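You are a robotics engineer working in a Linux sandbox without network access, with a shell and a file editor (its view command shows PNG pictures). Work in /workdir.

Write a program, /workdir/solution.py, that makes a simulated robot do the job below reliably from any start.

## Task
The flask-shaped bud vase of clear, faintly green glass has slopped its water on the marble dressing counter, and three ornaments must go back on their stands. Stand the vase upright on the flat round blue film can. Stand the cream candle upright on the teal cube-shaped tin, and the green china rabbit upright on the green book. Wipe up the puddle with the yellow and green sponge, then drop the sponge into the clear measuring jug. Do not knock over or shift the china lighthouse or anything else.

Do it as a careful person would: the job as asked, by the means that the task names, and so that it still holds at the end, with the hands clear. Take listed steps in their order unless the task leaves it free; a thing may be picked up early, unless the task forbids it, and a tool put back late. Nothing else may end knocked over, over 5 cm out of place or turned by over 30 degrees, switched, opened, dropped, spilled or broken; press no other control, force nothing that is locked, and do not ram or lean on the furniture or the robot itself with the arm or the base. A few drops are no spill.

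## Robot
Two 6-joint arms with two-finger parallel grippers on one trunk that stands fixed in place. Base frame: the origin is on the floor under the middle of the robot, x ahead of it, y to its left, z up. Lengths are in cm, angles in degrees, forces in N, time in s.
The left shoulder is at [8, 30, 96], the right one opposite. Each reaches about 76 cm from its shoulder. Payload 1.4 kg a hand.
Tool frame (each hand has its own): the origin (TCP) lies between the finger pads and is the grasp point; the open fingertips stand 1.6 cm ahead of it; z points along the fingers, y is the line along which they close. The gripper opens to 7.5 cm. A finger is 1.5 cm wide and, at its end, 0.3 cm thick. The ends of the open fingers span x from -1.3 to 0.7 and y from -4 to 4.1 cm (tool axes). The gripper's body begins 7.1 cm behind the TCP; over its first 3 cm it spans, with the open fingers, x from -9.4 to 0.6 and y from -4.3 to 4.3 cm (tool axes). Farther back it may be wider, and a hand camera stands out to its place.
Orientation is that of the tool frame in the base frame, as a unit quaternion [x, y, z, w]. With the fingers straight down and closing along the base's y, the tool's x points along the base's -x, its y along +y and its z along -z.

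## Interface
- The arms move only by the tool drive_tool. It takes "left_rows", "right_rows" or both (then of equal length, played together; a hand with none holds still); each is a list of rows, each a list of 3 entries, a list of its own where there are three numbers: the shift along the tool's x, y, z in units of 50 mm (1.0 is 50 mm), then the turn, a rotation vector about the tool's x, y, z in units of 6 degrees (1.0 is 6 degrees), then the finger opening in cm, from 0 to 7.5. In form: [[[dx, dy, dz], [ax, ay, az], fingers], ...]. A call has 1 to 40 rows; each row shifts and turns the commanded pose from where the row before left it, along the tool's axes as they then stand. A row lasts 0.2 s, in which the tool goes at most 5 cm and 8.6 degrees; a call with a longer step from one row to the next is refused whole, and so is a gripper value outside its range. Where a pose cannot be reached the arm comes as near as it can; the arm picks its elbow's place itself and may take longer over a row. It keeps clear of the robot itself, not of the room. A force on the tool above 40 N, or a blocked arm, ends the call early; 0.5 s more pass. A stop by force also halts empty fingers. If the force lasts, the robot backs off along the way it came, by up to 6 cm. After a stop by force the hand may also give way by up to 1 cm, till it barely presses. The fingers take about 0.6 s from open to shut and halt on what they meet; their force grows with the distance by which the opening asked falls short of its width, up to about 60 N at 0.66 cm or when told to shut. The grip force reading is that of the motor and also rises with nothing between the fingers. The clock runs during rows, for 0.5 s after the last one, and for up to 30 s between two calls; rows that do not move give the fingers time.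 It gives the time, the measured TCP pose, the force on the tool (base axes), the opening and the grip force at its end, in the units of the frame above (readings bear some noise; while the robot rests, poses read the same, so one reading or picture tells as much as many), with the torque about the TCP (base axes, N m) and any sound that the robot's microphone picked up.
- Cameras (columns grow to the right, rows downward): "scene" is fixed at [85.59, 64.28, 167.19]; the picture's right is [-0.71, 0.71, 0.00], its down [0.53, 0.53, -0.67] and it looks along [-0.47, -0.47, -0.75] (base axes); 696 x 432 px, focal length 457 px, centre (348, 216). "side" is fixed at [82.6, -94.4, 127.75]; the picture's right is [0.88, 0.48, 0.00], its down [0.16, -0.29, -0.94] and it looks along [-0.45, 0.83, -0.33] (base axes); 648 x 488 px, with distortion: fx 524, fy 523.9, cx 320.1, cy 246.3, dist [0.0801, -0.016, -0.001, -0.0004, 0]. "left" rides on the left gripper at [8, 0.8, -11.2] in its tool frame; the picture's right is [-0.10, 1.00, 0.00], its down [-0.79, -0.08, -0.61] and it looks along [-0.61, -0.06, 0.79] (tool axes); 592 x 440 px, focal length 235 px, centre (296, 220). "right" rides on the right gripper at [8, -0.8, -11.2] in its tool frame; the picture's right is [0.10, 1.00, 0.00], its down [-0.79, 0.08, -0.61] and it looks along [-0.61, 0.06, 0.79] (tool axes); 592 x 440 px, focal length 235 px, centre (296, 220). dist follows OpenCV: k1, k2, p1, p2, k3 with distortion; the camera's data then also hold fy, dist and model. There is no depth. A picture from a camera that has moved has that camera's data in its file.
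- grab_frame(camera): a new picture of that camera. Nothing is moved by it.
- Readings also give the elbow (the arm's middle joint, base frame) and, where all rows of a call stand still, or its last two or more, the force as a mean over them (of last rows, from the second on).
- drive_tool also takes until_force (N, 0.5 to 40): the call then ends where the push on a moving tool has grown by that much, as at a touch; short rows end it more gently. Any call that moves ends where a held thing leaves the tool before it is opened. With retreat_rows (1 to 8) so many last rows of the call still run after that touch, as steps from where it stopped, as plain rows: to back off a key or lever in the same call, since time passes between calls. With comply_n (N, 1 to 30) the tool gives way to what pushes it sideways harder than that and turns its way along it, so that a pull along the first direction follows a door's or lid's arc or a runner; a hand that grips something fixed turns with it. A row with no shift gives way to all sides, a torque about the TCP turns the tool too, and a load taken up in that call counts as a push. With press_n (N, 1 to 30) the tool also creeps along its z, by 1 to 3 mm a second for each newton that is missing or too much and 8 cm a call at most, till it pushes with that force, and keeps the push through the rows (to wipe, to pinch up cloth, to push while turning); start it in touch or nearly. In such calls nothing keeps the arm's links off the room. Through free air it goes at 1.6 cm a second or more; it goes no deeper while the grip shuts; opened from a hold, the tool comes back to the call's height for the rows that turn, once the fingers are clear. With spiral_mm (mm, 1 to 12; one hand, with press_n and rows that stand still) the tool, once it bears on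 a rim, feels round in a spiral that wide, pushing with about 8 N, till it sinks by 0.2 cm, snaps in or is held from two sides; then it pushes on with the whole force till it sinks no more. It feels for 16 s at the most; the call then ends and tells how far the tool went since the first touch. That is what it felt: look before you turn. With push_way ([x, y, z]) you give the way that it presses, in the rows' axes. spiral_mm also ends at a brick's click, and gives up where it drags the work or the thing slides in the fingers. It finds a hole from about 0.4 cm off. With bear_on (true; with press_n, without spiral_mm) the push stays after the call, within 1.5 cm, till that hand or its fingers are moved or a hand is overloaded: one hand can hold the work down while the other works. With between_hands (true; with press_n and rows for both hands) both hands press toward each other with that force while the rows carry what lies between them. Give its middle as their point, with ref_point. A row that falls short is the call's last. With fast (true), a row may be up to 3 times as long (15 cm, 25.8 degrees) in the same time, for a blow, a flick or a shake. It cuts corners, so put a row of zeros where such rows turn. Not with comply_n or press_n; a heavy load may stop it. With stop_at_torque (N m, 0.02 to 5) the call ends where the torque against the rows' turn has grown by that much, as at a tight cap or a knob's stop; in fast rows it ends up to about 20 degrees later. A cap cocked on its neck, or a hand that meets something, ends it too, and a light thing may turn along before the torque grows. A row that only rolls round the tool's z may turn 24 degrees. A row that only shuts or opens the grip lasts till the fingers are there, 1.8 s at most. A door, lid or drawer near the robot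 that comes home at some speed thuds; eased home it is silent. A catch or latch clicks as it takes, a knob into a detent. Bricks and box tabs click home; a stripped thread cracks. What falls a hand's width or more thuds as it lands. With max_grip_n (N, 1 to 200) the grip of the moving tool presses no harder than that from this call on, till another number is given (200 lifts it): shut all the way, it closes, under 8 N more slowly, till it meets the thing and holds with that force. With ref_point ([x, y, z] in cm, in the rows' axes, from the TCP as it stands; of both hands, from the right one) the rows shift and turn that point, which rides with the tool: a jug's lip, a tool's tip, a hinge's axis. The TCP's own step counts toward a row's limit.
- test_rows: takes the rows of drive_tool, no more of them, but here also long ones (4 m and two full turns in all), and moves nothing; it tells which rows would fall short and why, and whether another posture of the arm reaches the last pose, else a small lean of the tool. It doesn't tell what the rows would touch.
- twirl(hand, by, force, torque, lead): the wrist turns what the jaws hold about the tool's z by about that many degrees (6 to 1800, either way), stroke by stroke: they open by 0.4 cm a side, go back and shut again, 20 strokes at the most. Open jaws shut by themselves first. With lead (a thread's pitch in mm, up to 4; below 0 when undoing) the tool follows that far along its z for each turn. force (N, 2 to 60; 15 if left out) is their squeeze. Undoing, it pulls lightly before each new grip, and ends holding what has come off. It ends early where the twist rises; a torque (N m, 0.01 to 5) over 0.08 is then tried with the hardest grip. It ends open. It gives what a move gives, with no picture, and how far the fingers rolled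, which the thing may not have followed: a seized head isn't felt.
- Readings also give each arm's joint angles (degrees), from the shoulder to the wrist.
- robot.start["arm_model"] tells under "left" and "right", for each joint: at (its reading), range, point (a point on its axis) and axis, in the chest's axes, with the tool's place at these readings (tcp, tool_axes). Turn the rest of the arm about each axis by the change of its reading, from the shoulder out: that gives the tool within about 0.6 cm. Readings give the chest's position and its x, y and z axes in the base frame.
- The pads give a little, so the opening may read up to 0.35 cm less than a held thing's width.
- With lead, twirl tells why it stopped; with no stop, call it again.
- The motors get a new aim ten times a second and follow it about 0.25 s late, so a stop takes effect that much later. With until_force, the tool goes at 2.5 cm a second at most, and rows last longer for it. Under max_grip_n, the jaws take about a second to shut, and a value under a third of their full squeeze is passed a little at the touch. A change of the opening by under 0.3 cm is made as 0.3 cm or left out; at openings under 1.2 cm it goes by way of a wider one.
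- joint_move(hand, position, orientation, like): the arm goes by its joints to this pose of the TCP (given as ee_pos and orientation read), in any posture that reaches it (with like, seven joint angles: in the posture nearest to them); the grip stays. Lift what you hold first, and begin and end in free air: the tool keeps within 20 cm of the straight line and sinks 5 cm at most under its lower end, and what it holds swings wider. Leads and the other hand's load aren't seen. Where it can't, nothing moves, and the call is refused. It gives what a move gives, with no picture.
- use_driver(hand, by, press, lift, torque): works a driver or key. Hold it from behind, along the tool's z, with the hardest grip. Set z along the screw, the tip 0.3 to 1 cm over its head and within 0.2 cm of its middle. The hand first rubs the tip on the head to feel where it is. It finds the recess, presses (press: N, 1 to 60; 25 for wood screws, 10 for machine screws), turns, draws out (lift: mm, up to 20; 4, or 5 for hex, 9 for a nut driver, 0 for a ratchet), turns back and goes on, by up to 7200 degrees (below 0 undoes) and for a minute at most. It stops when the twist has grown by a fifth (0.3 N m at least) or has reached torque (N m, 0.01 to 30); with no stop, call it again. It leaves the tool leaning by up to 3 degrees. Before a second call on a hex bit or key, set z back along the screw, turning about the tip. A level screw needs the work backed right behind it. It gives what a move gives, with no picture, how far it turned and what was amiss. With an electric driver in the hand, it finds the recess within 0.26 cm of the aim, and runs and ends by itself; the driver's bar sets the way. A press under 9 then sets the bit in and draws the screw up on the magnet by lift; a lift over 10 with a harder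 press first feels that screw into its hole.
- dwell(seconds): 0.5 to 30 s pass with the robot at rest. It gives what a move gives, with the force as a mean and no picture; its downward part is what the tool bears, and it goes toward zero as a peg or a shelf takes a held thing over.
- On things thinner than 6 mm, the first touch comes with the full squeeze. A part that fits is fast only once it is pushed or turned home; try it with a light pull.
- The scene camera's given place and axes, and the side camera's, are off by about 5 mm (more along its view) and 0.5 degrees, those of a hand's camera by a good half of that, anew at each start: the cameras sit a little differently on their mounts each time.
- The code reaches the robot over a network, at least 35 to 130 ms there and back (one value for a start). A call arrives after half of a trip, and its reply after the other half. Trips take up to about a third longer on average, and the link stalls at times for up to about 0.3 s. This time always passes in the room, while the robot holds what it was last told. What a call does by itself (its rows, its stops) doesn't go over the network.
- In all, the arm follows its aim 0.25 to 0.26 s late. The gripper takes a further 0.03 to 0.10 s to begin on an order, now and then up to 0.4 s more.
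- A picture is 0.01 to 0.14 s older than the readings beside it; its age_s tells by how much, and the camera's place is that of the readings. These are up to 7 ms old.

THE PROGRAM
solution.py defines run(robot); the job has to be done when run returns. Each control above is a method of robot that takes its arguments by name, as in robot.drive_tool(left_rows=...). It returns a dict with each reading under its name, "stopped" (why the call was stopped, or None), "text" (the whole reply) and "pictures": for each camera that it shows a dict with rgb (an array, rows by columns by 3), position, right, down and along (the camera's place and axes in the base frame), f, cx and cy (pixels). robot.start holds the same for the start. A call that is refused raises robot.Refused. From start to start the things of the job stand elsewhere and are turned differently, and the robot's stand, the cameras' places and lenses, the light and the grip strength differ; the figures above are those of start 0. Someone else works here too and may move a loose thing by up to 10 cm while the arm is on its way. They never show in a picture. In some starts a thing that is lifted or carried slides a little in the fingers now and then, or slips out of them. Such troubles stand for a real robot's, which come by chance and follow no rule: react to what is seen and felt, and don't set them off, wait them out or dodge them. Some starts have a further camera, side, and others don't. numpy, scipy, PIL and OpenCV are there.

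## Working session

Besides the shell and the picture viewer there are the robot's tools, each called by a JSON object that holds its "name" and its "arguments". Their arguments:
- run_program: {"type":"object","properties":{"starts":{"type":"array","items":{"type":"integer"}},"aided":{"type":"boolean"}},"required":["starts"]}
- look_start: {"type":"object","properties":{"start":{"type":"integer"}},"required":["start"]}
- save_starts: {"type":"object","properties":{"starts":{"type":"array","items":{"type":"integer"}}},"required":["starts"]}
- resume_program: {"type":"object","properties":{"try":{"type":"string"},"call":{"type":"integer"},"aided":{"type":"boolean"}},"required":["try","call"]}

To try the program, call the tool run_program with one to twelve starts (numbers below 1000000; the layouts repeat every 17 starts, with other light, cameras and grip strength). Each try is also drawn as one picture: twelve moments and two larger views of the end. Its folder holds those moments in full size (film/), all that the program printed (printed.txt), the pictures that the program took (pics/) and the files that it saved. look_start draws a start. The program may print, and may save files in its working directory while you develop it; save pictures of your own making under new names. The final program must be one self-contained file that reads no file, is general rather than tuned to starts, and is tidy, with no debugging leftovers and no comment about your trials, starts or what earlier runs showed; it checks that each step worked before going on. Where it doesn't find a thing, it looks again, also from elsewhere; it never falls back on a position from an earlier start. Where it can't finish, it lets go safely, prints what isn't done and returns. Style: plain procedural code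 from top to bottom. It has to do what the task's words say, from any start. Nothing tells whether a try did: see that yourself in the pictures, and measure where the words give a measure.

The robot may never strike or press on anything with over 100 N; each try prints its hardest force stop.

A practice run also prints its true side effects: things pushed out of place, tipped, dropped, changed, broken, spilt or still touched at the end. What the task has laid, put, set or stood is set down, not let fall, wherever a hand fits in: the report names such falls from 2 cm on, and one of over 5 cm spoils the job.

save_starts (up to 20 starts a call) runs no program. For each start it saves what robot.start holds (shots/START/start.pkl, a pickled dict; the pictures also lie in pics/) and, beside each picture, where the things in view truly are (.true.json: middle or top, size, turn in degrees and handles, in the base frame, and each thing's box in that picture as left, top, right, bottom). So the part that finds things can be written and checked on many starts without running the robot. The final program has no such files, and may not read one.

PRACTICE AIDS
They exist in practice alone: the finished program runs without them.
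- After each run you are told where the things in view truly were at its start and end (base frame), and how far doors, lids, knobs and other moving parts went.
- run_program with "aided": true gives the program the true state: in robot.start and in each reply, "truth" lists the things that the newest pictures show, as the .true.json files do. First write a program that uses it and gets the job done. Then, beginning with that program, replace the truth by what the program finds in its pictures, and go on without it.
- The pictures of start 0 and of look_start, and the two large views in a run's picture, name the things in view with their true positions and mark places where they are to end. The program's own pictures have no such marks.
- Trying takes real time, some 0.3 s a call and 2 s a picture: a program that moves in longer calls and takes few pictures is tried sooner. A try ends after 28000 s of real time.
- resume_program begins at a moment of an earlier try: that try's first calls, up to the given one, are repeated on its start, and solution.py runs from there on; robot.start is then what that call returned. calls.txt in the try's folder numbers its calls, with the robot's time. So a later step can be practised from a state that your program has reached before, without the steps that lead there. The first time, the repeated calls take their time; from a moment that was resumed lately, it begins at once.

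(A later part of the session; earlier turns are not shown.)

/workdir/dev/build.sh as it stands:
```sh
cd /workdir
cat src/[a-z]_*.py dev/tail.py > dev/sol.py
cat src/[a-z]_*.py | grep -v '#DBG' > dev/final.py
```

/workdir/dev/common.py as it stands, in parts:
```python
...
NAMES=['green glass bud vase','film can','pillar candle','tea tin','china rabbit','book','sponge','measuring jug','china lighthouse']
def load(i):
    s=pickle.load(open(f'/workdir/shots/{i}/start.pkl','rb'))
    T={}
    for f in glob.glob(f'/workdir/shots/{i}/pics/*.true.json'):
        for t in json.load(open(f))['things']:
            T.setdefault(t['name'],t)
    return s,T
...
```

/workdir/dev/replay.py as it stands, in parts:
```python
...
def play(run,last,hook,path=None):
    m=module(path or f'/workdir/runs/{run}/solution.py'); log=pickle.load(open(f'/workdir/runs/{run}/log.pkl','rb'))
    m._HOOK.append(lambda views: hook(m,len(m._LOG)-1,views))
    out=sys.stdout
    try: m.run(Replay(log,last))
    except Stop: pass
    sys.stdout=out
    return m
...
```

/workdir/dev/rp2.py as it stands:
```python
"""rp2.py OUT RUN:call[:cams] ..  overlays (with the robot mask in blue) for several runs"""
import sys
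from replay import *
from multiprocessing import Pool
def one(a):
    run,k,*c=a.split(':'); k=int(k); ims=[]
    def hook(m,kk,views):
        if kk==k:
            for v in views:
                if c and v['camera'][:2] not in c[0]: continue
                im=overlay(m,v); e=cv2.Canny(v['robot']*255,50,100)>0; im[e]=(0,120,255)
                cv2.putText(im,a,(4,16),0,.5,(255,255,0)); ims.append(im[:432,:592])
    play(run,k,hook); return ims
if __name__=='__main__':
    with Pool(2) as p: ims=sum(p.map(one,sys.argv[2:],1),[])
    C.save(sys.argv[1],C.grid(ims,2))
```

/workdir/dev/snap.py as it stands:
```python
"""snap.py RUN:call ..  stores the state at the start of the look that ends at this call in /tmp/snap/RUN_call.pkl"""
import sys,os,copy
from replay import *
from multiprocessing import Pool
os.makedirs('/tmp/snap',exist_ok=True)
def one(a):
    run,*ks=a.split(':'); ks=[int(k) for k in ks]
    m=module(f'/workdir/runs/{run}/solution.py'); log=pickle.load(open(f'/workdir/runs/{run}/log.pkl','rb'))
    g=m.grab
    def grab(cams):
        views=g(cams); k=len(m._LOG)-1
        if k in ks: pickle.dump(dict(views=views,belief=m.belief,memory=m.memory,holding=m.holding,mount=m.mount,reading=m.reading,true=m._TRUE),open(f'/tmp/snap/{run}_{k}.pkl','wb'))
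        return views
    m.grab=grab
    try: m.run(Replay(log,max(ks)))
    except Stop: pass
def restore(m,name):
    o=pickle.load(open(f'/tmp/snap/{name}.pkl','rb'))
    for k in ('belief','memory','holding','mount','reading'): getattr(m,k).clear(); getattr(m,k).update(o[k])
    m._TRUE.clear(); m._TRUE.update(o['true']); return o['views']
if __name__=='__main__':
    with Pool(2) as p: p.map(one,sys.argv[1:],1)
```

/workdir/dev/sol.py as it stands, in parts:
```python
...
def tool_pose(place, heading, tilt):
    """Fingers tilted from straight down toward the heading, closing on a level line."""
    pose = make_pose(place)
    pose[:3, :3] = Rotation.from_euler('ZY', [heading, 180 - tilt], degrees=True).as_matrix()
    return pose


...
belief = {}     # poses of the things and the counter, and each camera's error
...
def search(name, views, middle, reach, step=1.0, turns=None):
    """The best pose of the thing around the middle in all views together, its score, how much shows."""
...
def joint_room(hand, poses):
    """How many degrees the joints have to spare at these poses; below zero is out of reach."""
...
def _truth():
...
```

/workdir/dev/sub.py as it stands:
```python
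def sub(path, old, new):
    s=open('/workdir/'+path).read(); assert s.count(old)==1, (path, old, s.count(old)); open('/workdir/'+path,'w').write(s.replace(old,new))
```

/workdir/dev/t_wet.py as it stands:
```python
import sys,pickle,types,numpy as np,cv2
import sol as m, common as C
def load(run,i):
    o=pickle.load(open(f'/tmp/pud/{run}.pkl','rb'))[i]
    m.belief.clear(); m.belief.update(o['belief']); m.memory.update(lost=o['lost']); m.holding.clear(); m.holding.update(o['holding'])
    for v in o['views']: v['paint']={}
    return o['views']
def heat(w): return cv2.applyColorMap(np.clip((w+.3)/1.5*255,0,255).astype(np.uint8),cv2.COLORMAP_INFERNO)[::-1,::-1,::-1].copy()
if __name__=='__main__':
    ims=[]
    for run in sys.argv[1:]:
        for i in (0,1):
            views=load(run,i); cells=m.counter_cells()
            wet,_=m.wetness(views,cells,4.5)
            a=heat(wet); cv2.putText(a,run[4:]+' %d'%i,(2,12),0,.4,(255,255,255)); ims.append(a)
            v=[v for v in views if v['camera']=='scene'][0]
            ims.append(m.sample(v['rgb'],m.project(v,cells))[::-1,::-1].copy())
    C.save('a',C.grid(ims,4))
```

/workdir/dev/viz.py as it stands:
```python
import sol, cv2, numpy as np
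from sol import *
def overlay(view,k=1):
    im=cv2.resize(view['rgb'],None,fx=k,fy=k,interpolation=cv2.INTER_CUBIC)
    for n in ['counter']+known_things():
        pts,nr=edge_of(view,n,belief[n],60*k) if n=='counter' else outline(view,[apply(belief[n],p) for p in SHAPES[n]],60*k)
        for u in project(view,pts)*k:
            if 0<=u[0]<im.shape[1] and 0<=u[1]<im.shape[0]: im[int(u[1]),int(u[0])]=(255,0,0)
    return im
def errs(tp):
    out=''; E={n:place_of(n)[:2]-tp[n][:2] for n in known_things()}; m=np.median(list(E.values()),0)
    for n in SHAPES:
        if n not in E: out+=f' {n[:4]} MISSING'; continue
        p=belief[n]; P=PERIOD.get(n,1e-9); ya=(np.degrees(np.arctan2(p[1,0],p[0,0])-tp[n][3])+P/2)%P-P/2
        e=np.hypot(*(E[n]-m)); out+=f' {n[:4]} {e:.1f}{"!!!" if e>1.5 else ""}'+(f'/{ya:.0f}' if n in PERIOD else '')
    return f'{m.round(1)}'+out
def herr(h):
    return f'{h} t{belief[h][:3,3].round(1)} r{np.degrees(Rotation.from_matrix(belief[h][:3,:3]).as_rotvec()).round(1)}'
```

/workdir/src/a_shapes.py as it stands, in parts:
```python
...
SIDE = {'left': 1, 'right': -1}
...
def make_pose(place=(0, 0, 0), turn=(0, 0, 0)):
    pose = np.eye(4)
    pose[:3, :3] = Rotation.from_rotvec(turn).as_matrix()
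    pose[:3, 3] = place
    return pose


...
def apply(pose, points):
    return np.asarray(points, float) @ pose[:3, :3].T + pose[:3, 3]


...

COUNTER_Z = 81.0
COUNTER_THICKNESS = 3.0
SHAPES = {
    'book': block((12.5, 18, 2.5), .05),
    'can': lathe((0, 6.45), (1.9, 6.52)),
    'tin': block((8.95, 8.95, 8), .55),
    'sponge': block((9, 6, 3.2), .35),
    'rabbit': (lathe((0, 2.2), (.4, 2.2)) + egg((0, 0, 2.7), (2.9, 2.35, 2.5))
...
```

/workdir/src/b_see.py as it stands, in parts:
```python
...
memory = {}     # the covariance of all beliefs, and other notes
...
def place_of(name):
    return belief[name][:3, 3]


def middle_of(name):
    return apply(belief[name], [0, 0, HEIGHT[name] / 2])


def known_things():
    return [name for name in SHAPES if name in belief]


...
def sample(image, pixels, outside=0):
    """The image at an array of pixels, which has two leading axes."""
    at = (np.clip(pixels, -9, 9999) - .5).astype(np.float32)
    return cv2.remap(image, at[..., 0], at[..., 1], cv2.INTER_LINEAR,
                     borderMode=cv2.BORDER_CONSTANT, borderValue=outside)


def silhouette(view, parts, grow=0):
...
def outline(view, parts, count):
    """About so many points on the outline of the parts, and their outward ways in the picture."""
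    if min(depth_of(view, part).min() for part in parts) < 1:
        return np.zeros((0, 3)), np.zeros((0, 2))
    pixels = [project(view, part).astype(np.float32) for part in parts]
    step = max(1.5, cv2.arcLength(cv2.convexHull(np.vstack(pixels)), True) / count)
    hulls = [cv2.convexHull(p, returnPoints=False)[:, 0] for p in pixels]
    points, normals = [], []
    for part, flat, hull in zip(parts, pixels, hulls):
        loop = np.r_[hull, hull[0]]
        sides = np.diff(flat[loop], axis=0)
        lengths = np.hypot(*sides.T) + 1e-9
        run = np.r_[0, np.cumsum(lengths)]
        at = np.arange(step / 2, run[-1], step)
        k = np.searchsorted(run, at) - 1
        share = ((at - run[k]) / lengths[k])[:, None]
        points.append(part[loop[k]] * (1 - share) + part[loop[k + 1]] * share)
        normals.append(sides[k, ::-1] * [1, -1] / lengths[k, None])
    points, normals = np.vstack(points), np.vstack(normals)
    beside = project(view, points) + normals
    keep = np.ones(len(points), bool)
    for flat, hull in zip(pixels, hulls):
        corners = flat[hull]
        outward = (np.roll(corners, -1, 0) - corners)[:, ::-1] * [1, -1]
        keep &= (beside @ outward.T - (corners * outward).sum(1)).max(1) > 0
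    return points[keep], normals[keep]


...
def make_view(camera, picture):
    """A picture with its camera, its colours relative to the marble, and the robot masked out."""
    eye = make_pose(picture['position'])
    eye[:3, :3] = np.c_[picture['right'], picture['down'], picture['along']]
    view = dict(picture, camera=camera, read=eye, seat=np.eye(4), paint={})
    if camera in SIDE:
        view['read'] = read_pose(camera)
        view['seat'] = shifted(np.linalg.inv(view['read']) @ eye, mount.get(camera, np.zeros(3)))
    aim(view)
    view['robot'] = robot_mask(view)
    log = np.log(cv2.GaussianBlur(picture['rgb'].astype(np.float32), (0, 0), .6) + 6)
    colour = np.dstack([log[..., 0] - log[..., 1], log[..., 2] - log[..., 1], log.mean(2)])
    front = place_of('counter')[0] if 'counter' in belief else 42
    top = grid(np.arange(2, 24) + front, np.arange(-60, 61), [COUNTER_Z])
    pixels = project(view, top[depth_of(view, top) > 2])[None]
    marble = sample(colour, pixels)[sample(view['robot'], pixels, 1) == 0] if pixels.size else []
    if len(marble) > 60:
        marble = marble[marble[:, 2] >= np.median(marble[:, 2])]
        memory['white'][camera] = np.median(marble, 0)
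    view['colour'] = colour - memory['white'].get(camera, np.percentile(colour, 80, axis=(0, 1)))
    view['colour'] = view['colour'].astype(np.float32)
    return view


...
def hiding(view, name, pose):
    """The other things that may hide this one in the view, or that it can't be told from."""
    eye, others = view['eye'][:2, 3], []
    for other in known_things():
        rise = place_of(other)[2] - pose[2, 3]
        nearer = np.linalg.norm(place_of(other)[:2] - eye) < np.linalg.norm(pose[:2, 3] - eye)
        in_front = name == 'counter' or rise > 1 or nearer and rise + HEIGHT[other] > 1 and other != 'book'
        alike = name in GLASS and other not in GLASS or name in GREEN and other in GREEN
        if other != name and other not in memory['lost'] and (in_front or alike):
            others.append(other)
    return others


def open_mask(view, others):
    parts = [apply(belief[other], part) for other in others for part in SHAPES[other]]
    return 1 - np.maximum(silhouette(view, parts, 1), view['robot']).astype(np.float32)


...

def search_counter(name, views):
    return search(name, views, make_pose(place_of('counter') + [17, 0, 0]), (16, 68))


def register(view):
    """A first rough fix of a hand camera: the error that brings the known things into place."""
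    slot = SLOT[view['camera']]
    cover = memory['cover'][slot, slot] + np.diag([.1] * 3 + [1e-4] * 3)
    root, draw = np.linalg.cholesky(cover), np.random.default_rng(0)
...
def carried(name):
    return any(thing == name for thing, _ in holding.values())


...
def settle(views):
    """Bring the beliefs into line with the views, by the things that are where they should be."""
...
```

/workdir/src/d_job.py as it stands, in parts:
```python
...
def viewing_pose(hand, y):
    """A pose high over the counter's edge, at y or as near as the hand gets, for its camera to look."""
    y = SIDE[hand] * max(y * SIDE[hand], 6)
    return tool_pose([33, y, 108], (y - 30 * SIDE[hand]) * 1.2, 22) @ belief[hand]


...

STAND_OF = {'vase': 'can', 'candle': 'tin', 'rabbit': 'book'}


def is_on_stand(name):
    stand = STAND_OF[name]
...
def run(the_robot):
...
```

View /workdir/start0/pics/000_scene.png

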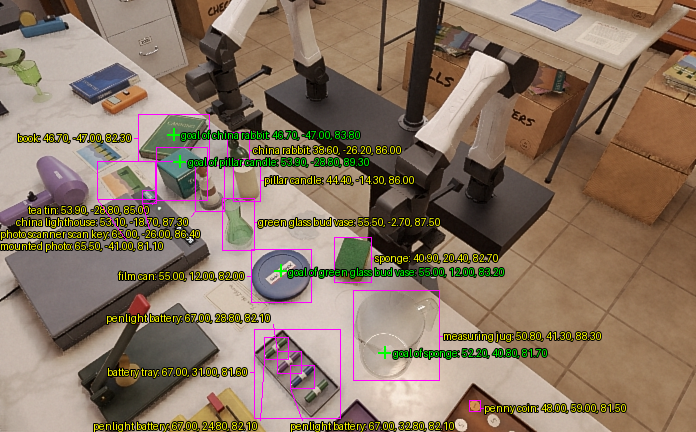

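```bash
cd /workdir && cat dev/crop2.py dev/t_left.py dev/common.py dev/events.py; ls runs/011_start61 /tmp/snap; cat runs/011_start61/printed.txt; df -h /workdir /tmp
```

```text
"""crop2.py SNAP:thing .. crops with paint and mask after settle, with the current src build"""
from snap import *
import sol as m
ims=[]
def crop(v,name,label):
    c=m.project(v,m.middle_of(name)); d=m.depth_of(v,m.middle_of(name)); r=min(300,12*v['f']/max(d,1))
    if m.fit_at(v,name)[1]<.02: return
    M=np.array([[100/r,0,100-c[0]*100/r],[0,100/r,100-c[1]*100/r]])
    a=cv2.warpAffine(v['rgb'],M,(200,200),flags=cv2.INTER_CUBIC)
    om=m.open_mask(v,m.hiding(v,name,m.belief[name]))
    p=np.dstack([m.paint(v,name)*255,m.paint(v,name)*255,(1-om)*160]).astype(np.uint8) if name!='jug' else v['rgb']
    b=cv2.warpAffine(p,M,(200,200))
    pts,_=m.edge_of(v,name,m.belief[name],90)
    for u in m.project(v,pts)@M[:,:2].T+M[:,2]:
        if 0<=u[0]<200 and 0<=u[1]<200: cv2.circle(b,(int(u[0]),int(u[1])),1,(255,0,0),-1)
    cv2.putText(a,'%s %s %.2f/%.2f'%(label,v['camera'][:2],*m.fit_at(v,name)),(2,12),0,.42,(255,0,255))
    ims.append(np.vstack([a,b]))
for a in sys.argv[1:]:
    s,name=a.split(':'); views=restore(m,s)
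    for v in views: v['paint']={}
    m.settle(views)
    for v in views: crop(v,name,s[9:])
C.save('a',C.grid(ims,6))
from snap import *
from t_wet import heat
run=sys.argv[1]; m=module(f'/workdir/runs/{run}/solution.py'); log=pickle.load(open(f'/workdir/runs/{run}/log.pkl','rb'))
w0=m.water_left; ims=[]
def wl(views,puddle):
    out=w0(views,puddle); cells=m.counter_cells(); j=int(np.nonzero(puddle)[1].mean()); cut=lambda a:cv2.resize(a[:80,j-50:j+50][::-1,::-1].copy(),None,fx=3,fy=3)
    a=heat(m.wetness(views,cells,2.5)[0])[::-1,::-1].copy(); a[puddle&~(cv2.erode(puddle.astype(np.uint8),np.ones((3,3)))>0)]=(0,255,0); a[out[0]]=(0,255,255)
    ims.append(cut(a))
    for v in views[:3]: ims.append(cut(m.sample(v['rgb'],m.project(v,cells))))
    return out
m.water_left=wl
try: m.run(Replay(log,int(sys.argv[2])))
except Stop: pass
C.save('a',C.grid(ims,4))
import pickle, json, glob, os, numpy as np, cv2
NAMES=['green glass bud vase','film can','pillar candle','tea tin','china rabbit','book','sponge','measuring jug','china lighthouse']
def load(i):
    s=pickle.load(open(f'/workdir/shots/{i}/start.pkl','rb'))
    T={}
    for f in glob.glob(f'/workdir/shots/{i}/pics/*.true.json'):
        for t in json.load(open(f))['things']:
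            T.setdefault(t['name'],t)
    return s,T
def save(name,rgb): cv2.imwrite('/workdir/view/'+name+'.png',np.ascontiguousarray(rgb[...,::-1]) if rgb.ndim==3 else rgb)
def grid(ims,n):
    h=max(i.shape[0] for i in ims); w=max(i.shape[1] for i in ims)
    ims=[np.pad(i,((0,h-i.shape[0]),(0,w-i.shape[1]),(0,0))) for i in ims]
    while len(ims)%n: ims.append(np.zeros_like(ims[0]))
    return np.vstack([np.hstack(ims[k:k+n]) for k in range(0,len(ims),n)])
def runpics(d):
    L=pickle.load(open(d+'/log.pkl','rb')); out=[]
    for r in L:
        for c,p in r['pictures'].items(): out.append((c,p,r))
    T={}
    for r in L:
        for t in r.get('truth',[]): T.setdefault(t['name'],t)
    return out,T
def up(im,k): return cv2.resize(im,None,fx=k,fy=k,interpolation=cv2.INTER_CUBIC)
"""events.py RUN..: true moves of things outside the fingers, and slips."""
import sys, pickle, numpy as np
KEY=dict(zip(['green glass bud vase','film can','pillar candle','tea tin','china rabbit','book','sponge','measuring jug','china lighthouse'],['vase','can','candle','tin','rabbit','book','sponge','jug','lighthouse']))
for run in sys.argv[1:]:
    log=pickle.load(open(f'/workdir/runs/{run}/log.pkl','rb')); last={}; rd={}; print(run)
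    for k,(n,a,r) in enumerate(log):
        if not isinstance(r,dict): continue
        rd.update(r)
        if r.get('stopped'): print('  ',k,r['stopped'][:70])
        for t in r.get('truth') or []:
            nm=KEY.get(t['name'])
            if not nm: continue
            c=np.array(t['centre']); d=min((np.linalg.norm(c-rd[h+'_ee_pos']),rd[h+'_width']) for h in('left','right'))
            held=d[0]<6 and 1.5<d[1]<6.5
            if nm in last and not held and (np.linalg.norm(c-last[nm][0])>.6 or abs(t.get('tilt',0)-last[nm][3])>8):
                print('  ',k,nm,'was held' if last[nm][1] else 'MOVED',last[nm][0],'(call %d)'%last[nm][2],'->',c,'tilt',t.get('tilt'),'yaw',last[nm][4],t.get('yaw'),'hand at %.0f'%d[0])
            last[nm]=(c,held,k,t.get('tilt',0),t.get('yaw'))
/tmp/snap:
011_start50_25.pkl
011_start52_72.pkl
011_start56_152.pkl
011_start59_94.pkl
011_start59_97.pkl
011_start61_150.pkl
011_start62_69.pkl
011_start62_81.pkl

runs/011_start61:
calls.txt
film
film.png
log.pkl
notes.txt
pics
printed.txt
solution.py
[127]    DROPPED rabbit [ 55.7 -20.5  82.8]
All done.
calls 233 cpu 63 sim 296.8
Filesystem      Size  Used Avail Use% Mounted on
/dev/vda        252G  7.2G   74G   9% /
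/dev/vda        252G  7.2G   74G   9% /
```

```bash
cd /workdir/dev && cat > /tmp/lay.py <<'E'
import sys; sys.path.insert(0,'/workdir/dev')
from common import *
for i in range(17):
    s,T=load(i)
    print(i,' '.join('%s(%.0f,%.0f)'%(n.split()[-1][:4],*T[n]['centre'][:2]) if n in T else '-' for n in NAMES), 'side' in s['pictures'])
E
python3 /tmp/lay.py; cd /workdir; python3 dev/events.py 011_start61; grep -n "rabbit" runs/011_start61/notes.txt | grep -v "look" | head -20; sed -n '/^\[10[0-9]\]/,/^\[16[0-9]\]/p' runs/011_start61/notes.txt | cut -c1-220
```

```text
0 vase(56,-3) can(55,12) cand(44,-14) tin(54,-29) rabb(39,-26) book(47,-47) spon(41,20) jug(51,41) ligh(53,-19) True
1 vase(63,3) can(64,22) cand(47,-9) tin(62,-24) rabb(50,-23) book(53,-42) spon(49,29) jug(56,49) ligh(59,-11) True
2 vase(50,-9) can(65,12) cand(49,-22) tin(61,-28) rabb(47,-31) book(53,-55) spon(53,25) jug(55,44) ligh(60,-6) True
3 vase(49,-2) can(60,17) cand(47,-15) tin(57,-26) rabb(45,-32) book(50,-53) spon(42,26) jug(52,41) ligh(62,-4) True
4 vase(56,0) can(58,21) cand(43,-6) tin(61,-23) rabb(50,-23) book(51,-47) spon(45,30) jug(54,48) ligh(54,-10) True
5 vase(54,-1) can(59,20) cand(44,-2) tin(60,-23) rabb(44,-17) book(53,-40) spon(43,21) jug(57,50) ligh(58,-11) True
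6 vase(47,-3) can(60,17) cand(42,-14) tin(61,-20) rabb(50,-22) book(51,-51) spon(46,31) jug(48,48) ligh(58,-7) True
7 vase(54,-13) can(54,10) cand(41,-10) tin(53,-30) rabb(40,-27) book(48,-50) spon(42,24) jug(42,48) ligh(56,-3) True
8 vase(60,1) can(59,15) cand(44,-6) tin(59,-20) rabb(47,-22) book(47,-51) spon(45,32) jug(52,46) ligh(53,-11) True
9 vase(65,5) can(65,17) cand(50,-11) tin(63,-23) rabb(51,-25) book(56,-43) spon(50,25) jug(59,46) ligh(59,-10) True
10 vase(65,-12) can(65,17) cand(52,-4) tin(66,-23) rabb(56,-20) book(58,-42) spon(50,21) jug(53,38) ligh(68,-0) True
11 vase(62,5) can(65,17) cand(55,-3) tin(63,-23) rabb(49,-22) book(58,-50) spon(50,25) jug(54,51) ligh(63,-11) True
12 vase(47,3) can(60,22) cand(42,-12) tin(60,-16) rabb(46,-19) book(52,-42) spon(48,29) jug(48,56) ligh(61,1) True
13 vase(60,-1) can(60,17) cand(46,-2) tin(60,-25) rabb(42,-25) book(49,-50) spon(46,30) jug(50,47) ligh(62,-14) True
14 vase(56,-1) can(64,21) cand(49,-11) tin(62,-23) rabb(50,-23) book(53,-43) spon(48,23) jug(56,47) ligh(66,-7) True
15 vase(44,-3) can(54,15) cand(43,-14) tin(53,-25) rabb(37,-24) book(42,-52) spon(39,26) jug(48,47) ligh(54,-10) True
16 vase(46,-3) can(59,18) cand(44,-24) tin(62,-20) rabb(52,-13) book(54,-49) spon(45,29) jug(47,46) ligh(59,-7) True
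011_start61
   127 stopped in row 4 (right hand): the held thing left the tool; the comma
   225 sponge was held [53.5 40.4 98.6] (call 224) -> [54.  39.7 85.9] tilt None yaw None None hand at 13
94:[111] PLAN rabbit right cost 5.0 heading -38 tilt 35 
105:[127]    DROPPED rabbit [ 55.7 -20.5  82.8]
110:[132] PLAN rabbit right cost 3.7 heading -48 tilt 42 
[100]    follow lighthouse was 0.36/2.00 new 0.24 [ 0.  -0.3 -0. ]
[100]   look risc  book:1.0 can:0.8 tin:0.7 spon:1.0 cand:0.8[-0.2,0.,,0.1] ligh:0.4 jug:0.7 | [ 0.3 -0.2 -0.2] [-0.6  0.9  0.7] lean 0
[101]    lower 0.64 [ 65.7  -23.34  95.84] w 5.12 g 24.8 F [11.9, 1.3, 0.9] true [65.9, -23.3, 94.6] tilt 1 foot [89.5, 99.7]
[102]    lower 0.15 [ 65.75 -23.31  95.35] w 5.12 g 24.9 F [4.9, 0.6, 0.5] true [65.9, -23.3, 94.2] tilt 1 foot [89.1, 99.2]
[103]    lower 0.09 [ 66.   -23.31  95.28] w 5.12 g 25.5 F [11.0, 1.9, 2.0] true [66.2, -23.3, 94.1] tilt 1 foot [89.0, 99.1]
[104]    eased [ 65.99 -23.27  95.27] w 5.12 g 25.2 F [2.0, 0.3, -3.0] true [66.2, -23.3, 94.1] tilt 1 foot [89.0, 99.1]
[108]    follow tin was 0.47/1.26 new 0.40 [ 1.7  0.7 -0.1]
[108]    follow candle was 0.46/2.00 new 0.44 [0.3 0.  0. ]
[108]   look risc  book:1.0 can:0.8 tin:0.7 spon:1.0 vase:0.6 cand:0.5 ligh:0.5 jug:0.7 | [ 0.2 -0.1 -0.1] [-0.9 -0.1  1.9]
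[108]    way right [ 25.8 -32.1 106.1] worst 0.5
[111]    follow candle was 0.33/2.00 new 0.28 [0.3 0.  0. ]
[111]   look risc  book:1.0 can:0.8 tin:0.7 spon:0.8 rabb:0.5 vase:0.8 cand:0.3 ligh:0.5 jug:0.7 | [ 0.1 -0.  -0.9] [-1.  -0.1  2.1]
[111] PLAN rabbit right cost 5.0 heading -38 tilt 35 
[111]    way right [ 50.2 -15.7  93.8] worst 0.0
[114]    follow tin was 0.57/1.14 new 0.45 [ 5.7  0.  -0.1]
[114]    follow candle was 0.51/1.83 new 0.47 [0.3 0.  0. ]
[114]   look risc  book:0.9 can:0.8 tin:0.6 spon:1.0 rabb:0.7 cand:0.5 ligh:0.5 jug:0.7 | [-0.1 -0.3  0.4] [-0.   0.3  1.7]
[116]   look ri  book:1.0 rabb:0.7 cand:1.0 ligh:0.6 | [ 0.  -0.1  0.3] [-0.2  0.3  1.5]
[119]   look ri  book:1.0 rabb:0.6 cand:0.8 | [-0.1 -0.1  0.2] [-0.4  0.2  1.6]
[123]   look ri  book:1.0 rabb:0.8 | [-0.  -0.1  0. ] [-0.9  0.3  1.9]
[125]    before grip [ 55.78 -19.95  83.99] w 7.5 g 0.0 F [-6.4, -2.9, 0.0] 
[126]    gripped [ 55.84 -19.98  84.02] w 4.8 g 25.3 F [-3.9, -2.3, 0.6] 
[127]    stopped: stopped in row 4 (right hand): the held thing left the tool; the commanded pose is now the measured one
[127]    DROPPED rabbit [ 55.7 -20.5  82.8]
[127]    lifted [ 55.41 -20.16  85.92] w 4.19 g 24.8 F [0.1, -0.2, 0.3] 
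[129]    way right [ 26.  -32.1 106. ] worst 0.5
[132]    follow candle was 0.34/2.00 new 0.30 [0.3 0.  0. ]
[132]   look risc  book:1.0 can:0.8 tin:0.7 spon:0.8 rabb:0.5 vase:0.8 cand:0.3 ligh:0.5 jug:0.7 | [ 0.1 -0.1 -0.9] [-1.1 -0.1  2. ]
[132] PLAN rabbit right cost 3.7 heading -48 tilt 42 
[132]    way right [ 49.6 -14.2  92.6] worst 0.0
[135]    follow candle was 0.47/1.77 new 0.43 [ 1.4 -0.8  0. ]
[135]   look risc  book:0.9 can:0.8 tin:0.7 spon:1.0 rabb:0.7 cand:0.5 ligh:0.5 jug:0.7 | [-0.1 -0.1  0.3] [0.1 0.3 1.7]
[138]   look ri  book:1.0 rabb:0.7 cand:1.0 | [ 0.1 -0.   0.3] [-0.1  0.3  1.4]
[141]   look ri  book:1.0 rabb:0.7 cand:0.7 | [ 0.  -0.   0.2] [-0.4  0.1  1.6]
[144]   look ri  book:1.0 rabb:0.8 | [-0.1  0.   0.2] [-0.8  0.1  1.8]
[145]    before grip [ 55.12 -19.89  83.62] w 7.49 g 0.0 F [-10.0, -5.5, 0.3] 
[146]    gripped [ 55.19 -20.02  83.54] w 4.83 g 24.8 F [-1.8, -1.8, 0.6] 
[148]    lifted [ 55.31 -19.93  87.31] w 4.83 g 25.1 F [-3.8, -3.1, -2.9] true [55.2, -20.0, 89.7] tilt 0 foot [84.7, 94.8]
[150]    follow tin was 0.56/1.12 new 0.40 [ 0.6  1.6 -0.1]
[150]    follow candle was 0.08/1.00 new 0.29 [ 12.  -11.   -8.1]
[150]   look risc  book:1.0 can:0.9 tin:0.6 spon:1.0 rabb:0.8[-0.,-0.1,-0.,] cand:0.1 ligh:0.5 jug:0.7 | [-0.1 -0.2  0.5] [-0.4  0.3  1.7] lean 1
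[150]    way right [ 57.9 -42.6  89.5] worst 0.6
[152]    over [ 57.83 -42.5   89.54] w 4.83 g 25.6 F [-5.1, 1.5, -1.0] true [57.7, -41.9, 92.2] tilt 1 foot [87.1, 97.3]
[154]    follow tin was 0.45/0.86 new 0.38 [ 5.2 -0.3 -0.1]
[154]    follow candle was 0.22/1.00 new 0.20 [0. 0. 0.]
[154]   look risc  book:1.0 can:0.8 tin:0.4 spon:1.0 rabb:0.7[,0.4,-0.3,-0.6] cand:0.2 ligh:0.5 jug:0.7 | [-0.3  0.2  0.3] [-0.8  1.3  1.9] lean 1
[156]    over [ 57.69 -42.52  88.13] w 4.83 g 25.4 F [4.4, -0.6, 1.0] true [57.3, -42.2, 90.6] tilt 1 foot [85.5, 95.6]
[158]    follow tin was 0.44/0.86 new 0.29 [ 0.8 -0.3 -0.1]
[158]    follow candle was 0.22/1.00 new 0.21 [0. 0. 0.]
[158]   look risc  book:1.0 can:0.8 tin:0.4 spon:1.0 rabb:0.7[,0.3,-0.3,-0.6] cand:0.2 ligh:0.5 jug:0.7 | [-0.3  0.2  0.3] [-0.8  1.5  1.7] lean 3
[159]    lower 0.62 [ 57.74 -42.61  87.3 ] w 4.83 g 24.8 F [0.0, 0.1, 1.8] true [57.4, -42.2, 89.8] tilt 1 foot [84.7, 94.8]
[160]    lower -0.07 [ 57.69 -42.64  86.62] w 4.83 g 25.4 F [-4.0, 0.8, 1.0] true [57.3, -42.2, 89.1] tilt 1 foot [84.1, 94.2]
```

```bash
cd /workdir && cat > dev/track.py <<'E'
"""track.py RUN name: each change of a thing's true state"""
import sys,pickle
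log=pickle.load(open(f'/workdir/runs/{sys.argv[1]}/log.pkl','rb')); last=None
for k,(n,a,r) in enumerate(log):
    if isinstance(r,dict):
        for t in r.get('truth') or []:
            if sys.argv[2] in t['name']:
                s=(t['centre'],t.get('yaw'),t.get('tilt'))
                if s!=last: print(k,t['name'],s,'(prev seen %s)'%(seen if last else None))
                last=s; seen=k
E
python3 dev/track.py 011_start61 lighthouse; sed -n 1,60p runs/011_start61/notes.txt | cut -c1-200; ls runs/011_start61/film
```

```text
0 china lighthouse ([67.5, -0.2, 87.3], 92.0, 0) (prev seen None)
23 china lighthouse ([67.6, 0.2, 87.3], 87.0, 0) (prev seen 22)
27 china lighthouse ([67.7, 0.1, 87.3], 86.0, 0) (prev seen 26)
30 china lighthouse ([67.9, 0.1, 87.3], 86.0, 0) (prev seen 29)
31 china lighthouse ([68.0, 0.0, 87.3], 85.0, 0) (prev seen 30)
32 china lighthouse ([68.1, 0.0, 87.3], 85.0, 0) (prev seen 31)
[6]    puddle [50.6  8.7 81. ] core 0.82 area 53.9375
[6]   look lerisc  book:1.0 can:0.8 tin:0.8 spon:0.9 rabb:0.5 vase:0.8 cand:0.6 ligh:0.3[-9.3,64.5,0.1] jug:0.7 | [0.6 0.2 0.3] [ 2.1 -1.9 -1.8]
[6] PLAN vase right cost 4.4 heading 0 tilt 56 [62.25542357  2.         81.        ]
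[6]    way right [ 56.3 -11.5  95.5] worst 0.0
[9]    follow lighthouse was 0.36/1.00 new 0.41 [ 0.  -4.7 -0. ]
[9]   look risc  book:0.9 can:0.8 tin:0.8 spon:1.0 rabb:0.6 vase:0.9 cand:0.8 ligh:0.4[-9.3,64.5,0.1] jug:0.7 | [ 0.1 -0.1  0.1] [-0.3  0.2  1.3]
[11]   look ri  tin:0.7 rabb:0.7 vase:0.9 cand:0.4 | [0.1 0.  0.1] [-0.3  0.2  1.1]
[13]   look ri  tin:0.4 rabb:0.7 vase:0.9 | [ 0.1 -0.   0. ] [-0.3  0.6  1.1]
[15]   look ri  tin:0.6 vase:0.9 | [ 0.1 -0.   0.1] [-0.3  0.5  1.4]
[17]    before grip [ 65.23 -11.46  89.82] w 7.5 g 0.0 F [-9.7, -3.6, 0.6] 
[18]    gripped [ 65.17 -11.42  89.7 ] w 3.5 g 23.9 F [-4.9, -2.0, 0.5] 
[20]    lifted [ 65.14 -11.43  92.8 ] w 3.62 g 22.5 F [0.2, 0.8, -4.5] true [65.6, -11.4, 87.6] tilt 1 foot [81.0, 94.2]
[22]    follow lighthouse was 0.36/1.00 new 0.42 [ 0.  -4.7 -0. ]
[22]   look risc  book:0.9 can:0.8 tin:0.8 spon:1.0 rabb:0.7 vase:0.8[-0.,,0.,,0.1] ligh:0.4[-9.3,64.5,0.1] jug:0.7 | [ 0.3 -0.1 -0.2] [-0.7  0.7  1.7] lean 1
[22]    way right [61.5  1.8 96. ] worst 1.5
[24]    over [61.68  1.68 96.6 ] w 3.62 g 22.2 F [0.0, 0.1, 0.6] true [62.5, 1.7, 91.4] tilt 0 foot [84.9, 98.0]
[26]    follow tin was 0.54/1.02 new 0.48 [-0.3  0.  -0.1]
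[26]    follow candle was 0.18/1.00 new 0.13 [ 1.   0.3 -0. ]
[26]    follow lighthouse was 0.36/1.00 new 0.39 [-0.3 -4.7 -0. ]
[26]   look risc  book:0.9 can:0.8 tin:0.5 rabb:0.7 vase:0.7[-0.3,-0.1,0.,] cand:0.2 ligh:0.4[-9.4,64.1,0.1] jug:0.7 | [ 0.5 -0.3 -0.1] [-0.2 -0.1  1.5] lean 1
[27]    over [61.75  1.95 94.05] w 3.62 g 22.8 F [-2.3, -1.7, -0.3] true [62.5, 2.1, 89.0] tilt 1 foot [82.4, 95.6]
[29]    follow tin was 0.52/1.00 new 0.46 [-0.3 -0.3 -0.1]
[29]    follow candle was 0.13/1.00 new 0.14 [ 1.7  2.  -0. ]
[29]    follow lighthouse was 0.37/1.00 new 0.38 [ 0.  -4.7 -0. ]
[29]   look risc  book:0.9 can:0.8 tin:0.5 rabb:0.7 vase:0.7[-0.3,-0.,-0.,] cand:0.1 ligh:0.4[-9.5,64.2,0.1] jug:0.7 | [ 0.6 -0.3 -0.1] [-0.3 -0.3  1.4] lean 1
[30]    lower 0.33 [61.72  2.03 92.85] w 3.62 g 22.3 F [0.2, -0.6, 1.9] true [62.5, 2.2, 87.9] tilt 1 foot [81.3, 94.5]
[31]    lower 0.05 [61.85  2.23 92.56] w 3.62 g 22.5 F [4.3, 3.5, 2.3] true [62.7, 2.3, 87.6] tilt 1 foot [81.0, 94.1]
[32]    lower -0.00 [62.1   2.29 92.5 ] w 3.62 g 22.6 F [1.2, 0.9, 2.1] true [62.8, 2.4, 87.6] tilt 1 foot [81.0, 94.2]
[33]    eased [62.1   2.28 92.52] w 3.62 g 22.4 F [-7.4, -5.3, -1.5] true [62.8, 2.4, 87.6] tilt 1 foot [81.0, 94.2]
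[37]    follow tin was 0.56/1.11 new 0.51 [ 0.   0.  -0.1]
[37]    follow candle was 0.36/1.20 new 0.32 [ 0.7  0.  -0. ]
[37]    follow lighthouse was 0.37/1.00 new 0.38 [-0.3 -4.7 -0. ]
[37]   look risc  book:0.9 can:0.8 tin:0.6 rabb:0.7 vase:0.8 cand:0.4 ligh:0.4[-9.9,64.3,0.1] jug:0.7 | [ 0.7 -0.2 -0.1] [-0.3 -0.5  1. ]
[38]    way right [ 25.4 -32.3 105.8] worst 0.5
[41]    follow lighthouse was 0.19/1.29 new 0.50 [  9.9 -64.3   0. ]
[41]   look risc  book:1.0 can:0.8 tin:0.7 spon:0.8 rabb:0.5 vase:1.0 cand:0.6 ligh:0.5 jug:0.7 | [ 0.2 -0.3 -0.8] [-1.2 -0.1  2. ]
[41] PLAN vase left cost 1.7 heading -40 tilt 56 
[41]    way left [55.8  8.3 95.5] worst 0.0
[44]   look lesc  book:0.9 can:0.8 tin:0.6 spon:1.0 rabb:0.6 vase:0.9 cand:0.6 ligh:0.5 jug:0.7 | [ 0.2  0.1 -0.9] [ 0.5 -1.1 -1.3]
[46]   look le  tin:1.0 vase:0.8 cand:0.9 ligh:0.5 | [ 0.2  0.1 -0.9] [ 0.6 -0.5 -1.2]
[48]   look le  tin:0.6 vase:0.4 cand:0.0 | [ 0.1  0.2 -1.1] [ 0.7 -0.  -1.4]
[51]   look le  tin:0.9 vase:0.8 cand:0.9 | [ 0.4  0.1 -0.8] [ 0.3 -0.8 -1.6]
[54]    before grip [62.41  2.47 89.4 ] w 7.5 g 0.1 F [-8.6, 4.2, -1.8] 
[55]    gripped [62.45  2.31 89.55] w 3.38 g 25.9 F [1.8, 0.6, 0.5] 
[57]    lifted [62.27  2.36 93.05] w 3.38 g 25.1 F [10.9, -2.9, -2.6] true [62.4, 2.3, 90.9] tilt 1 foot [84.3, 97.5]
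[59]    follow can was 0.59/0.78 new 0.56 [-0.3  0.3 -0. ]
[59]    follow tin was 0.50/2.00 new 0.43 [ 0.1 -0.3 -0.1]
[59]    follow candle was 0.29/1.33 new 0.14 [ 0.4 -0.3  0. ]
[59]   look lesc  book:0.9 can:0.6 tin:0.5 rabb:0.6 vase:0.5[-0.1,0.1,-0.1] cand:0.3 ligh:0.5 jug:0.6 | [ 0.6  0.  -0.9] [ 0.5 -0.5 -1.4] lean 2
[59]    way left [64.7 17.2 94.9] worst 0.6
[61]    over [64.82 17.08 95.07] w 3.38 g 25.5 F [1.9, -0.3, -1.3] true [65.1, 16.8, 93.4] tilt 2 foot [86.8, 100.1]
[63]    follow candle was 0.45/1.00 new 0.40 [ 0.4 -0.1  0. ]
[63]   look lesc  book:1.0 can:0.9 tin:0.6 spon:1.0 rabb:0.7 vase:0.9[0.3,0.1,0.2] cand:0.5 ligh:0.6 | [ 0.1  0.3 -1. ] [ 1.3 -0.5 -1.3] lean 2
[64]    over [64.66 17.7  93.37] w 3.38 g 25.4 F [0.4, -0.1, 0.6] true [64.8, 17.2, 91.2] tilt 1 foot [84.6, 97.8]
[66]    follow candle was 0.46/1.00 new 0.43 [ 0.4 -0.1  0. ]
[66]   look lesc  book:1.0 can:0.9 tin:0.6 spon:1.0 rabb:0.7 vase:1.0[,0.3,0.1,-0.1] cand:0.5 ligh:0.6 | [ 0.1  0.3 -0.6] [ 1.9 -0.9 -1.1] lean 1
[67]    lower 0.53 [64.94 17.64 91.97] w 3.38 g 25.2 F [0.4, 0.1, 0.4] true [64.8, 17.3, 90.1] tilt 1 foot [83.5, 96.7]
[68]    lower -0.04 [65.05 17.58 91.41] w 3.38 g 24.6 F [0.0, -0.1, 0.4] true [64.9, 17.3, 89.5] tilt 1 foot [82.9, 96.1]
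[69]    lower -0.12 [65.28 17.61 91.32] w 3.38 g 25.6 F [-7.2, 0.8, 0.8] true [65.2, 17.3, 89.5] tilt 1 foot [82.9, 96.1]
[70]    eased [65.28 17.58 91.37] w 3.38 g 25.2 F [-3.0, 0.0, -1.2] true [65.2, 17.3, 89.5] tilt 1 foot [82.9, 96.1]
00_0s.png
01_33s.png
02_61s.png
03_82s.png
04_103s.png
05_132s.png
06_170s.png
07_224s.png
08_237s.png
09_273s.png
10_289s.png
11_298s.png
```

```bash
cd /workdir/dev && python3 rp2.py a 011_start61:6 && cat t_survey.py
```

```text
import time, sys, types
from viz import *
import common as C
from models import truth_poses
ims=[]
for run in sorted(C.glob.glob('/workdir/runs/005*')):
    P,T=C.runpics(run); t=time.time()
    begin(types.SimpleNamespace(start=P[0][2])); reading.update(P[4][2])
    for h in SIDE: find_mount(h,[p for c,p,r in P[:6] if c==h])
    views=[]
    for c,p,r in P[4:8]: reading.update(r); views.append(make_view(c,p))
    find_all(views)
    print(run[-7:],errs(truth_poses(T.values())),place_of('counter').round(1),round(time.time()-t,1)); print('   ',herr('left'),herr('right'),mount['left'].round(1),mount['right'].round(1))
    print('   ',' '.join(n[:4]+str([round(float(fit_at(v,n)[0]),1) for v in views]).replace(' ','') for n in known_things()))
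    ims+=[overlay(v)[:260] for v in views[:2]]
C.save('a',C.grid(ims[:8],2))
```

View /workdir/view/a.png

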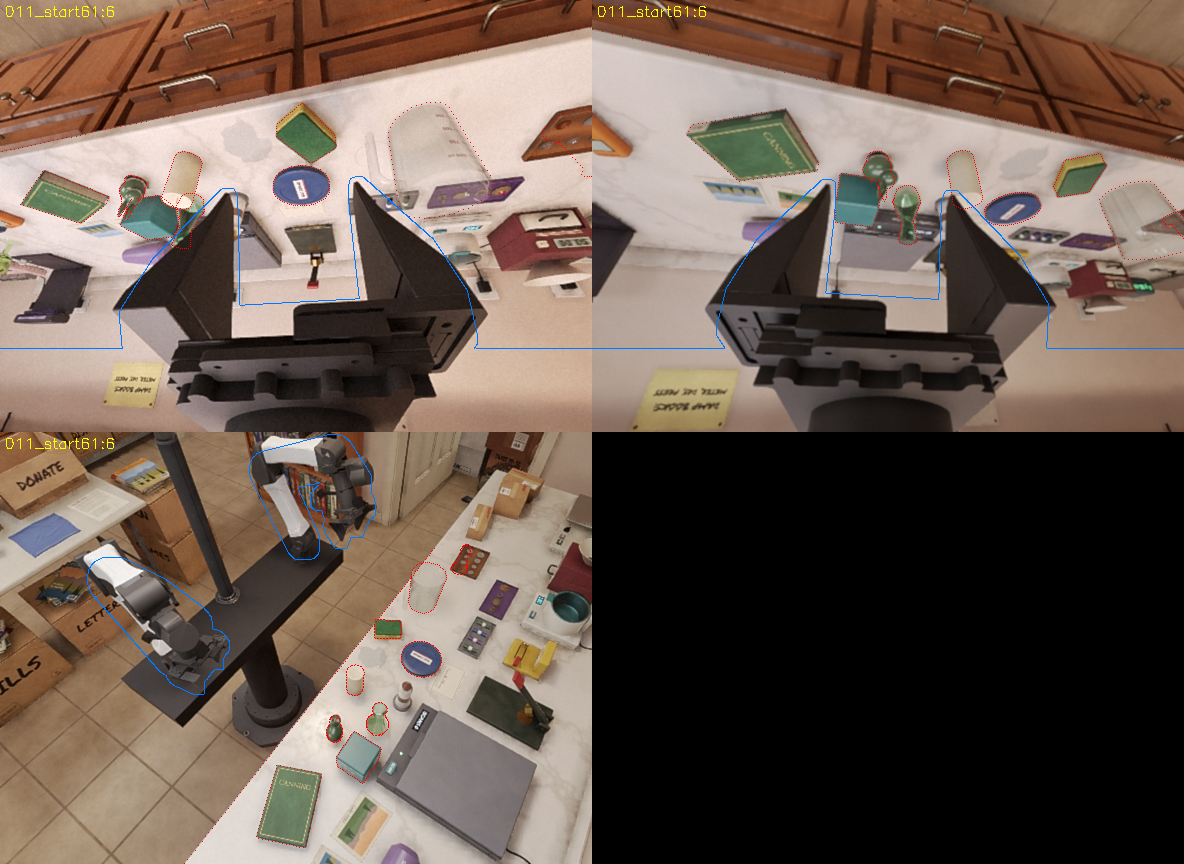

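```bash
cd /workdir && python3 - <<'E'
import re,glob
for d in sorted(glob.glob('runs/01*')):
    for l in open(d+'/notes.txt'):
        m=re.search(r'follow (\w+) was (\S+)/(\S+) new (\S+)',l)
        if m:
            s,sh,b=map(float,m.groups()[1:])
            if b>max(.3,s+.12+.15/max(sh,.5))-.03 or s<.05: print(d[5:],l.strip())
E
cd dev; python3 - <<'E'
import sol as m, numpy as np
m.belief['left']=np.eye(4)
for x,z,t in ((33,108,22),(36,111,34),(38,112,36)):
    print([round(float(m.joint_room('left',m.tool_pose([x,y,z],(y-30)*1.2,t)))) for y in (6,10,20,30,45)])
E
```

```text
010_start39 [12]    follow vase was -0.52/2.42 new 0.88 [ 7.   5.3 -0. ]
010_start45 [11]    follow vase was -0.15/2.26 new 0.74 [ 0.3 -5.3 -0. ]
011_start50 [25]    follow candle was 0.35/0.91 new 0.61 [2.3 3.6 0.1]
011_start52 [72]    follow book was -0.07/0.83 new 0.67 [-2.  -9.3  0. ]
011_start52 [75]    follow book was 0.37/1.99 new 0.90 [4. 8. 0.]
011_start53 [9]    follow vase was -0.22/1.78 new 0.57 [ 3.4  5.3 -0. ]
011_start59 [97]    follow book was 0.09/1.55 new 0.41 [-4.6  4.   0. ]
011_start59 [107]    follow book was 0.11/1.57 new 0.47 [-4.   4.7 -0. ]
011_start59 [116]    follow book was 0.11/1.55 new 0.50 [-3.4  4.7 -0. ]
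011_start59 [135]    follow book was 0.36/1.84 new 0.82 [ 3.7 -5.3  0. ]
011_start61 [41]    follow lighthouse was 0.19/1.29 new 0.50 [  9.9 -64.3   0. ]
011_start62 [10]    follow vase was -0.18/1.93 new 0.89 [-6.3  5.   0. ]
011_start62 [69]    follow tin was 0.09/0.96 new 0.38 [ 2.  1. -0.]
011_start62 [130]    follow tin was 0.25/1.11 new 0.60 [ 0.  -1.7  0. ]
[9, 10, 11, 11, 11]
[18, 19, 19, 19, 19]
[15, 19, 20, 20, 20]
```

```bash
cd /workdir/dev && python3 - <<'E'
from sub import sub
b='src/b_see.py'
sub(b,"k = np.searchsorted(run, at) - 1","k = np.searchsorted(run[:-1], at) - 1")
sub(b,"if other != name and other not in memory['lost'] and (in_front or alike):","if other != name and (in_front or alike):")
sub(b,"""    marble = sample(colour, pixels)[sample(view['robot'], pixels, 1) == 0] if pixels.size else []
""","""    marble = sample(colour, pixels)[sample(open_mask(view, known_things()), pixels) > .9] if pixels.size else []
""")
sub(b,"""def search_counter(name, views):
    return search(name, views, make_pose(place_of('counter') + [17, 0, 0]), (16, 68))
""","""def search_counter(name, views):
    \"\"\"Search the whole front of the counter; for the lighthouse, the part where the ornaments are.\"\"\"
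    middle, reach = place_of('counter') + [17, 0, 0], 68
    ornaments = [place_of(other)[1] for other in STAND_OF if other in belief]
    if name == 'lighthouse' and ornaments:
        middle[1], reach = np.mean(ornaments), 32
    return search(name, views, make_pose(middle), (16, reach))
""")
sub('src/d_job.py',"""STAND_OF = {'vase': 'can', 'candle': 'tin', 'rabbit': 'book'}


""","")
sub('src/a_shapes.py',"COUNTER_Z = 81.0\n","STAND_OF = {'vase': 'can', 'candle': 'tin', 'rabbit': 'book'}\nCOUNTER_Z = 81.0\n")
sub('src/d_job.py',"tool_pose([33, y, 108], (y - 30 * SIDE[hand]) * 1.2, 22)","tool_pose([36, y, 111], (y - 30 * SIDE[hand]) * 1.2, 34)")
sub(b,"        settle(views)\n\n\n\n\n# ---","        settle(views)\n\n\n# ---")
E
sed -n '/^# -.*the ornaments/,+4p' ../src/d_job.py
sh build.sh
cat > t_same.py <<'E'
"""correlation of a thing's patch in the fixed cameras with its first sight, against true motion"""
from replay import *
from multiprocessing import Pool
import glob
def one(run):
    ref={}; out=[]
    def hook(m,k,views):
        T=m._truth()
        for v in views:
            if v['camera'] in m.SIDE: continue
            for n in m.known_things():
                if m.carried(n) or n not in T: ref.pop((v['camera'],n),None); continue
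                key=(v['camera'],n); op=m.open_mask(v,[o for o in m.known_things() if m.carried(o)])>0
                if key in ref:
                    px,col,t0,area=ref[key]; ok=op[px]
                    if ok.sum()>.3*area:
                        a=col[ok]-col[ok].mean(0); b=v['colour'][px][ok]; b=b-b.mean(0)
                        w=np.array([3,3,1]); a=a*w; b=b*w
                        c=(a*b).sum()/np.sqrt((a*a).sum()*(b*b).sum())
                        d=np.linalg.norm(T[n]-t0); out.append((run,k,v['camera'],n,round(float(c),2),round(float(d),1),round(float(ok.sum()/area),2)))
                        if d>1: del ref[key]
                if key not in ref and np.linalg.norm(m.middle_of(n)-T[n])<1.5:
                    s=m.silhouette(v,[m.apply(m.belief[n],p) for p in m.SHAPES[n]],2)>0
                    if (s&op).sum()>.7*s.sum()>20:
                        px=np.nonzero(s&op); ref[key]=(px,v['colour'][px],T[n].copy(),s.sum())
    import io; so=sys.stdout; sys.stdout=io.StringIO()
    try: play(run,1e9,hook)
    finally: sys.stdout=so
    return out
if __name__=='__main__':
    runs=[d.split('/')[-1] for d in sorted(glob.glob('/workdir/runs/011*'))]+['010_start39','010_start45']
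    with Pool(2) as p: out=sum(p.map(one,runs,1),[])
    pickle.dump(out,open('/tmp/same.pkl','wb'))
E
time python3 t_same.py > /dev/null; python3 - <<'E'
import pickle,numpy as np
o=pickle.load(open('/tmp/same.pkl','rb'))
for n in sorted({x[3] for x in o}):
    s=np.array([x[4] for x in o if x[3]==n and x[5]<.5]); print(n,len(s),np.percentile(s,[1,5,25,50]).round(2))
print([x for x in o if x[5]>=1])
E
```

```text
# ---------------------------------------------------------------- the ornaments

def is_on_stand(name):
    stand = STAND_OF[name]
    return not unseen([name]) and stand in belief and np.linalg.norm(place_of(name) - top_of(stand)) < 2.2
book 464 [0.38 0.5  0.72 0.86]
can 477 [0.2  0.36 0.46 0.5 ]
candle 391 [0.75 0.9  0.94 0.97]
jug 445 [-0.14  0.39  0.94  0.99]
lighthouse 468 [0.45 0.47 0.81 0.96]
rabbit 369 [0.4  0.88 0.97 0.99]
sponge 338 [0.83 0.86 0.99 1.  ]
tin 477 [0.55 0.57 0.62 0.69]
vase 403 [0.88 0.89 0.98 0.99]
[('011_start53', 9, 'scene', 'vase', 0.07, 8.1, 1.0), ('011_start62', 10, 'scene', 'vase', 0.18, 8.0, 1.0), ('010_start39', 12, 'scene', 'vase', -0.18, 8.9, 1.0), ('010_start39', 12, 'side', 'vase', 0.68, 8.9, 1.0), ('010_start45', 11, 'scene', 'vase', 0.12, 5.4, 1.0), ('010_start45', 11, 'side', 'vase', 0.63, 5.4, 1.0)]
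real	5m45.227s
user	10m42.503s
sys	0m9.294s
```

```bash
cd /workdir/dev && python3 crop2.py 011_start62_69:tin 011_start62_81:tin 011_start61_150:candle 011_start59_97:book 011_start52_72:book 011_start50_25:candle
```

```text
(no output)
```

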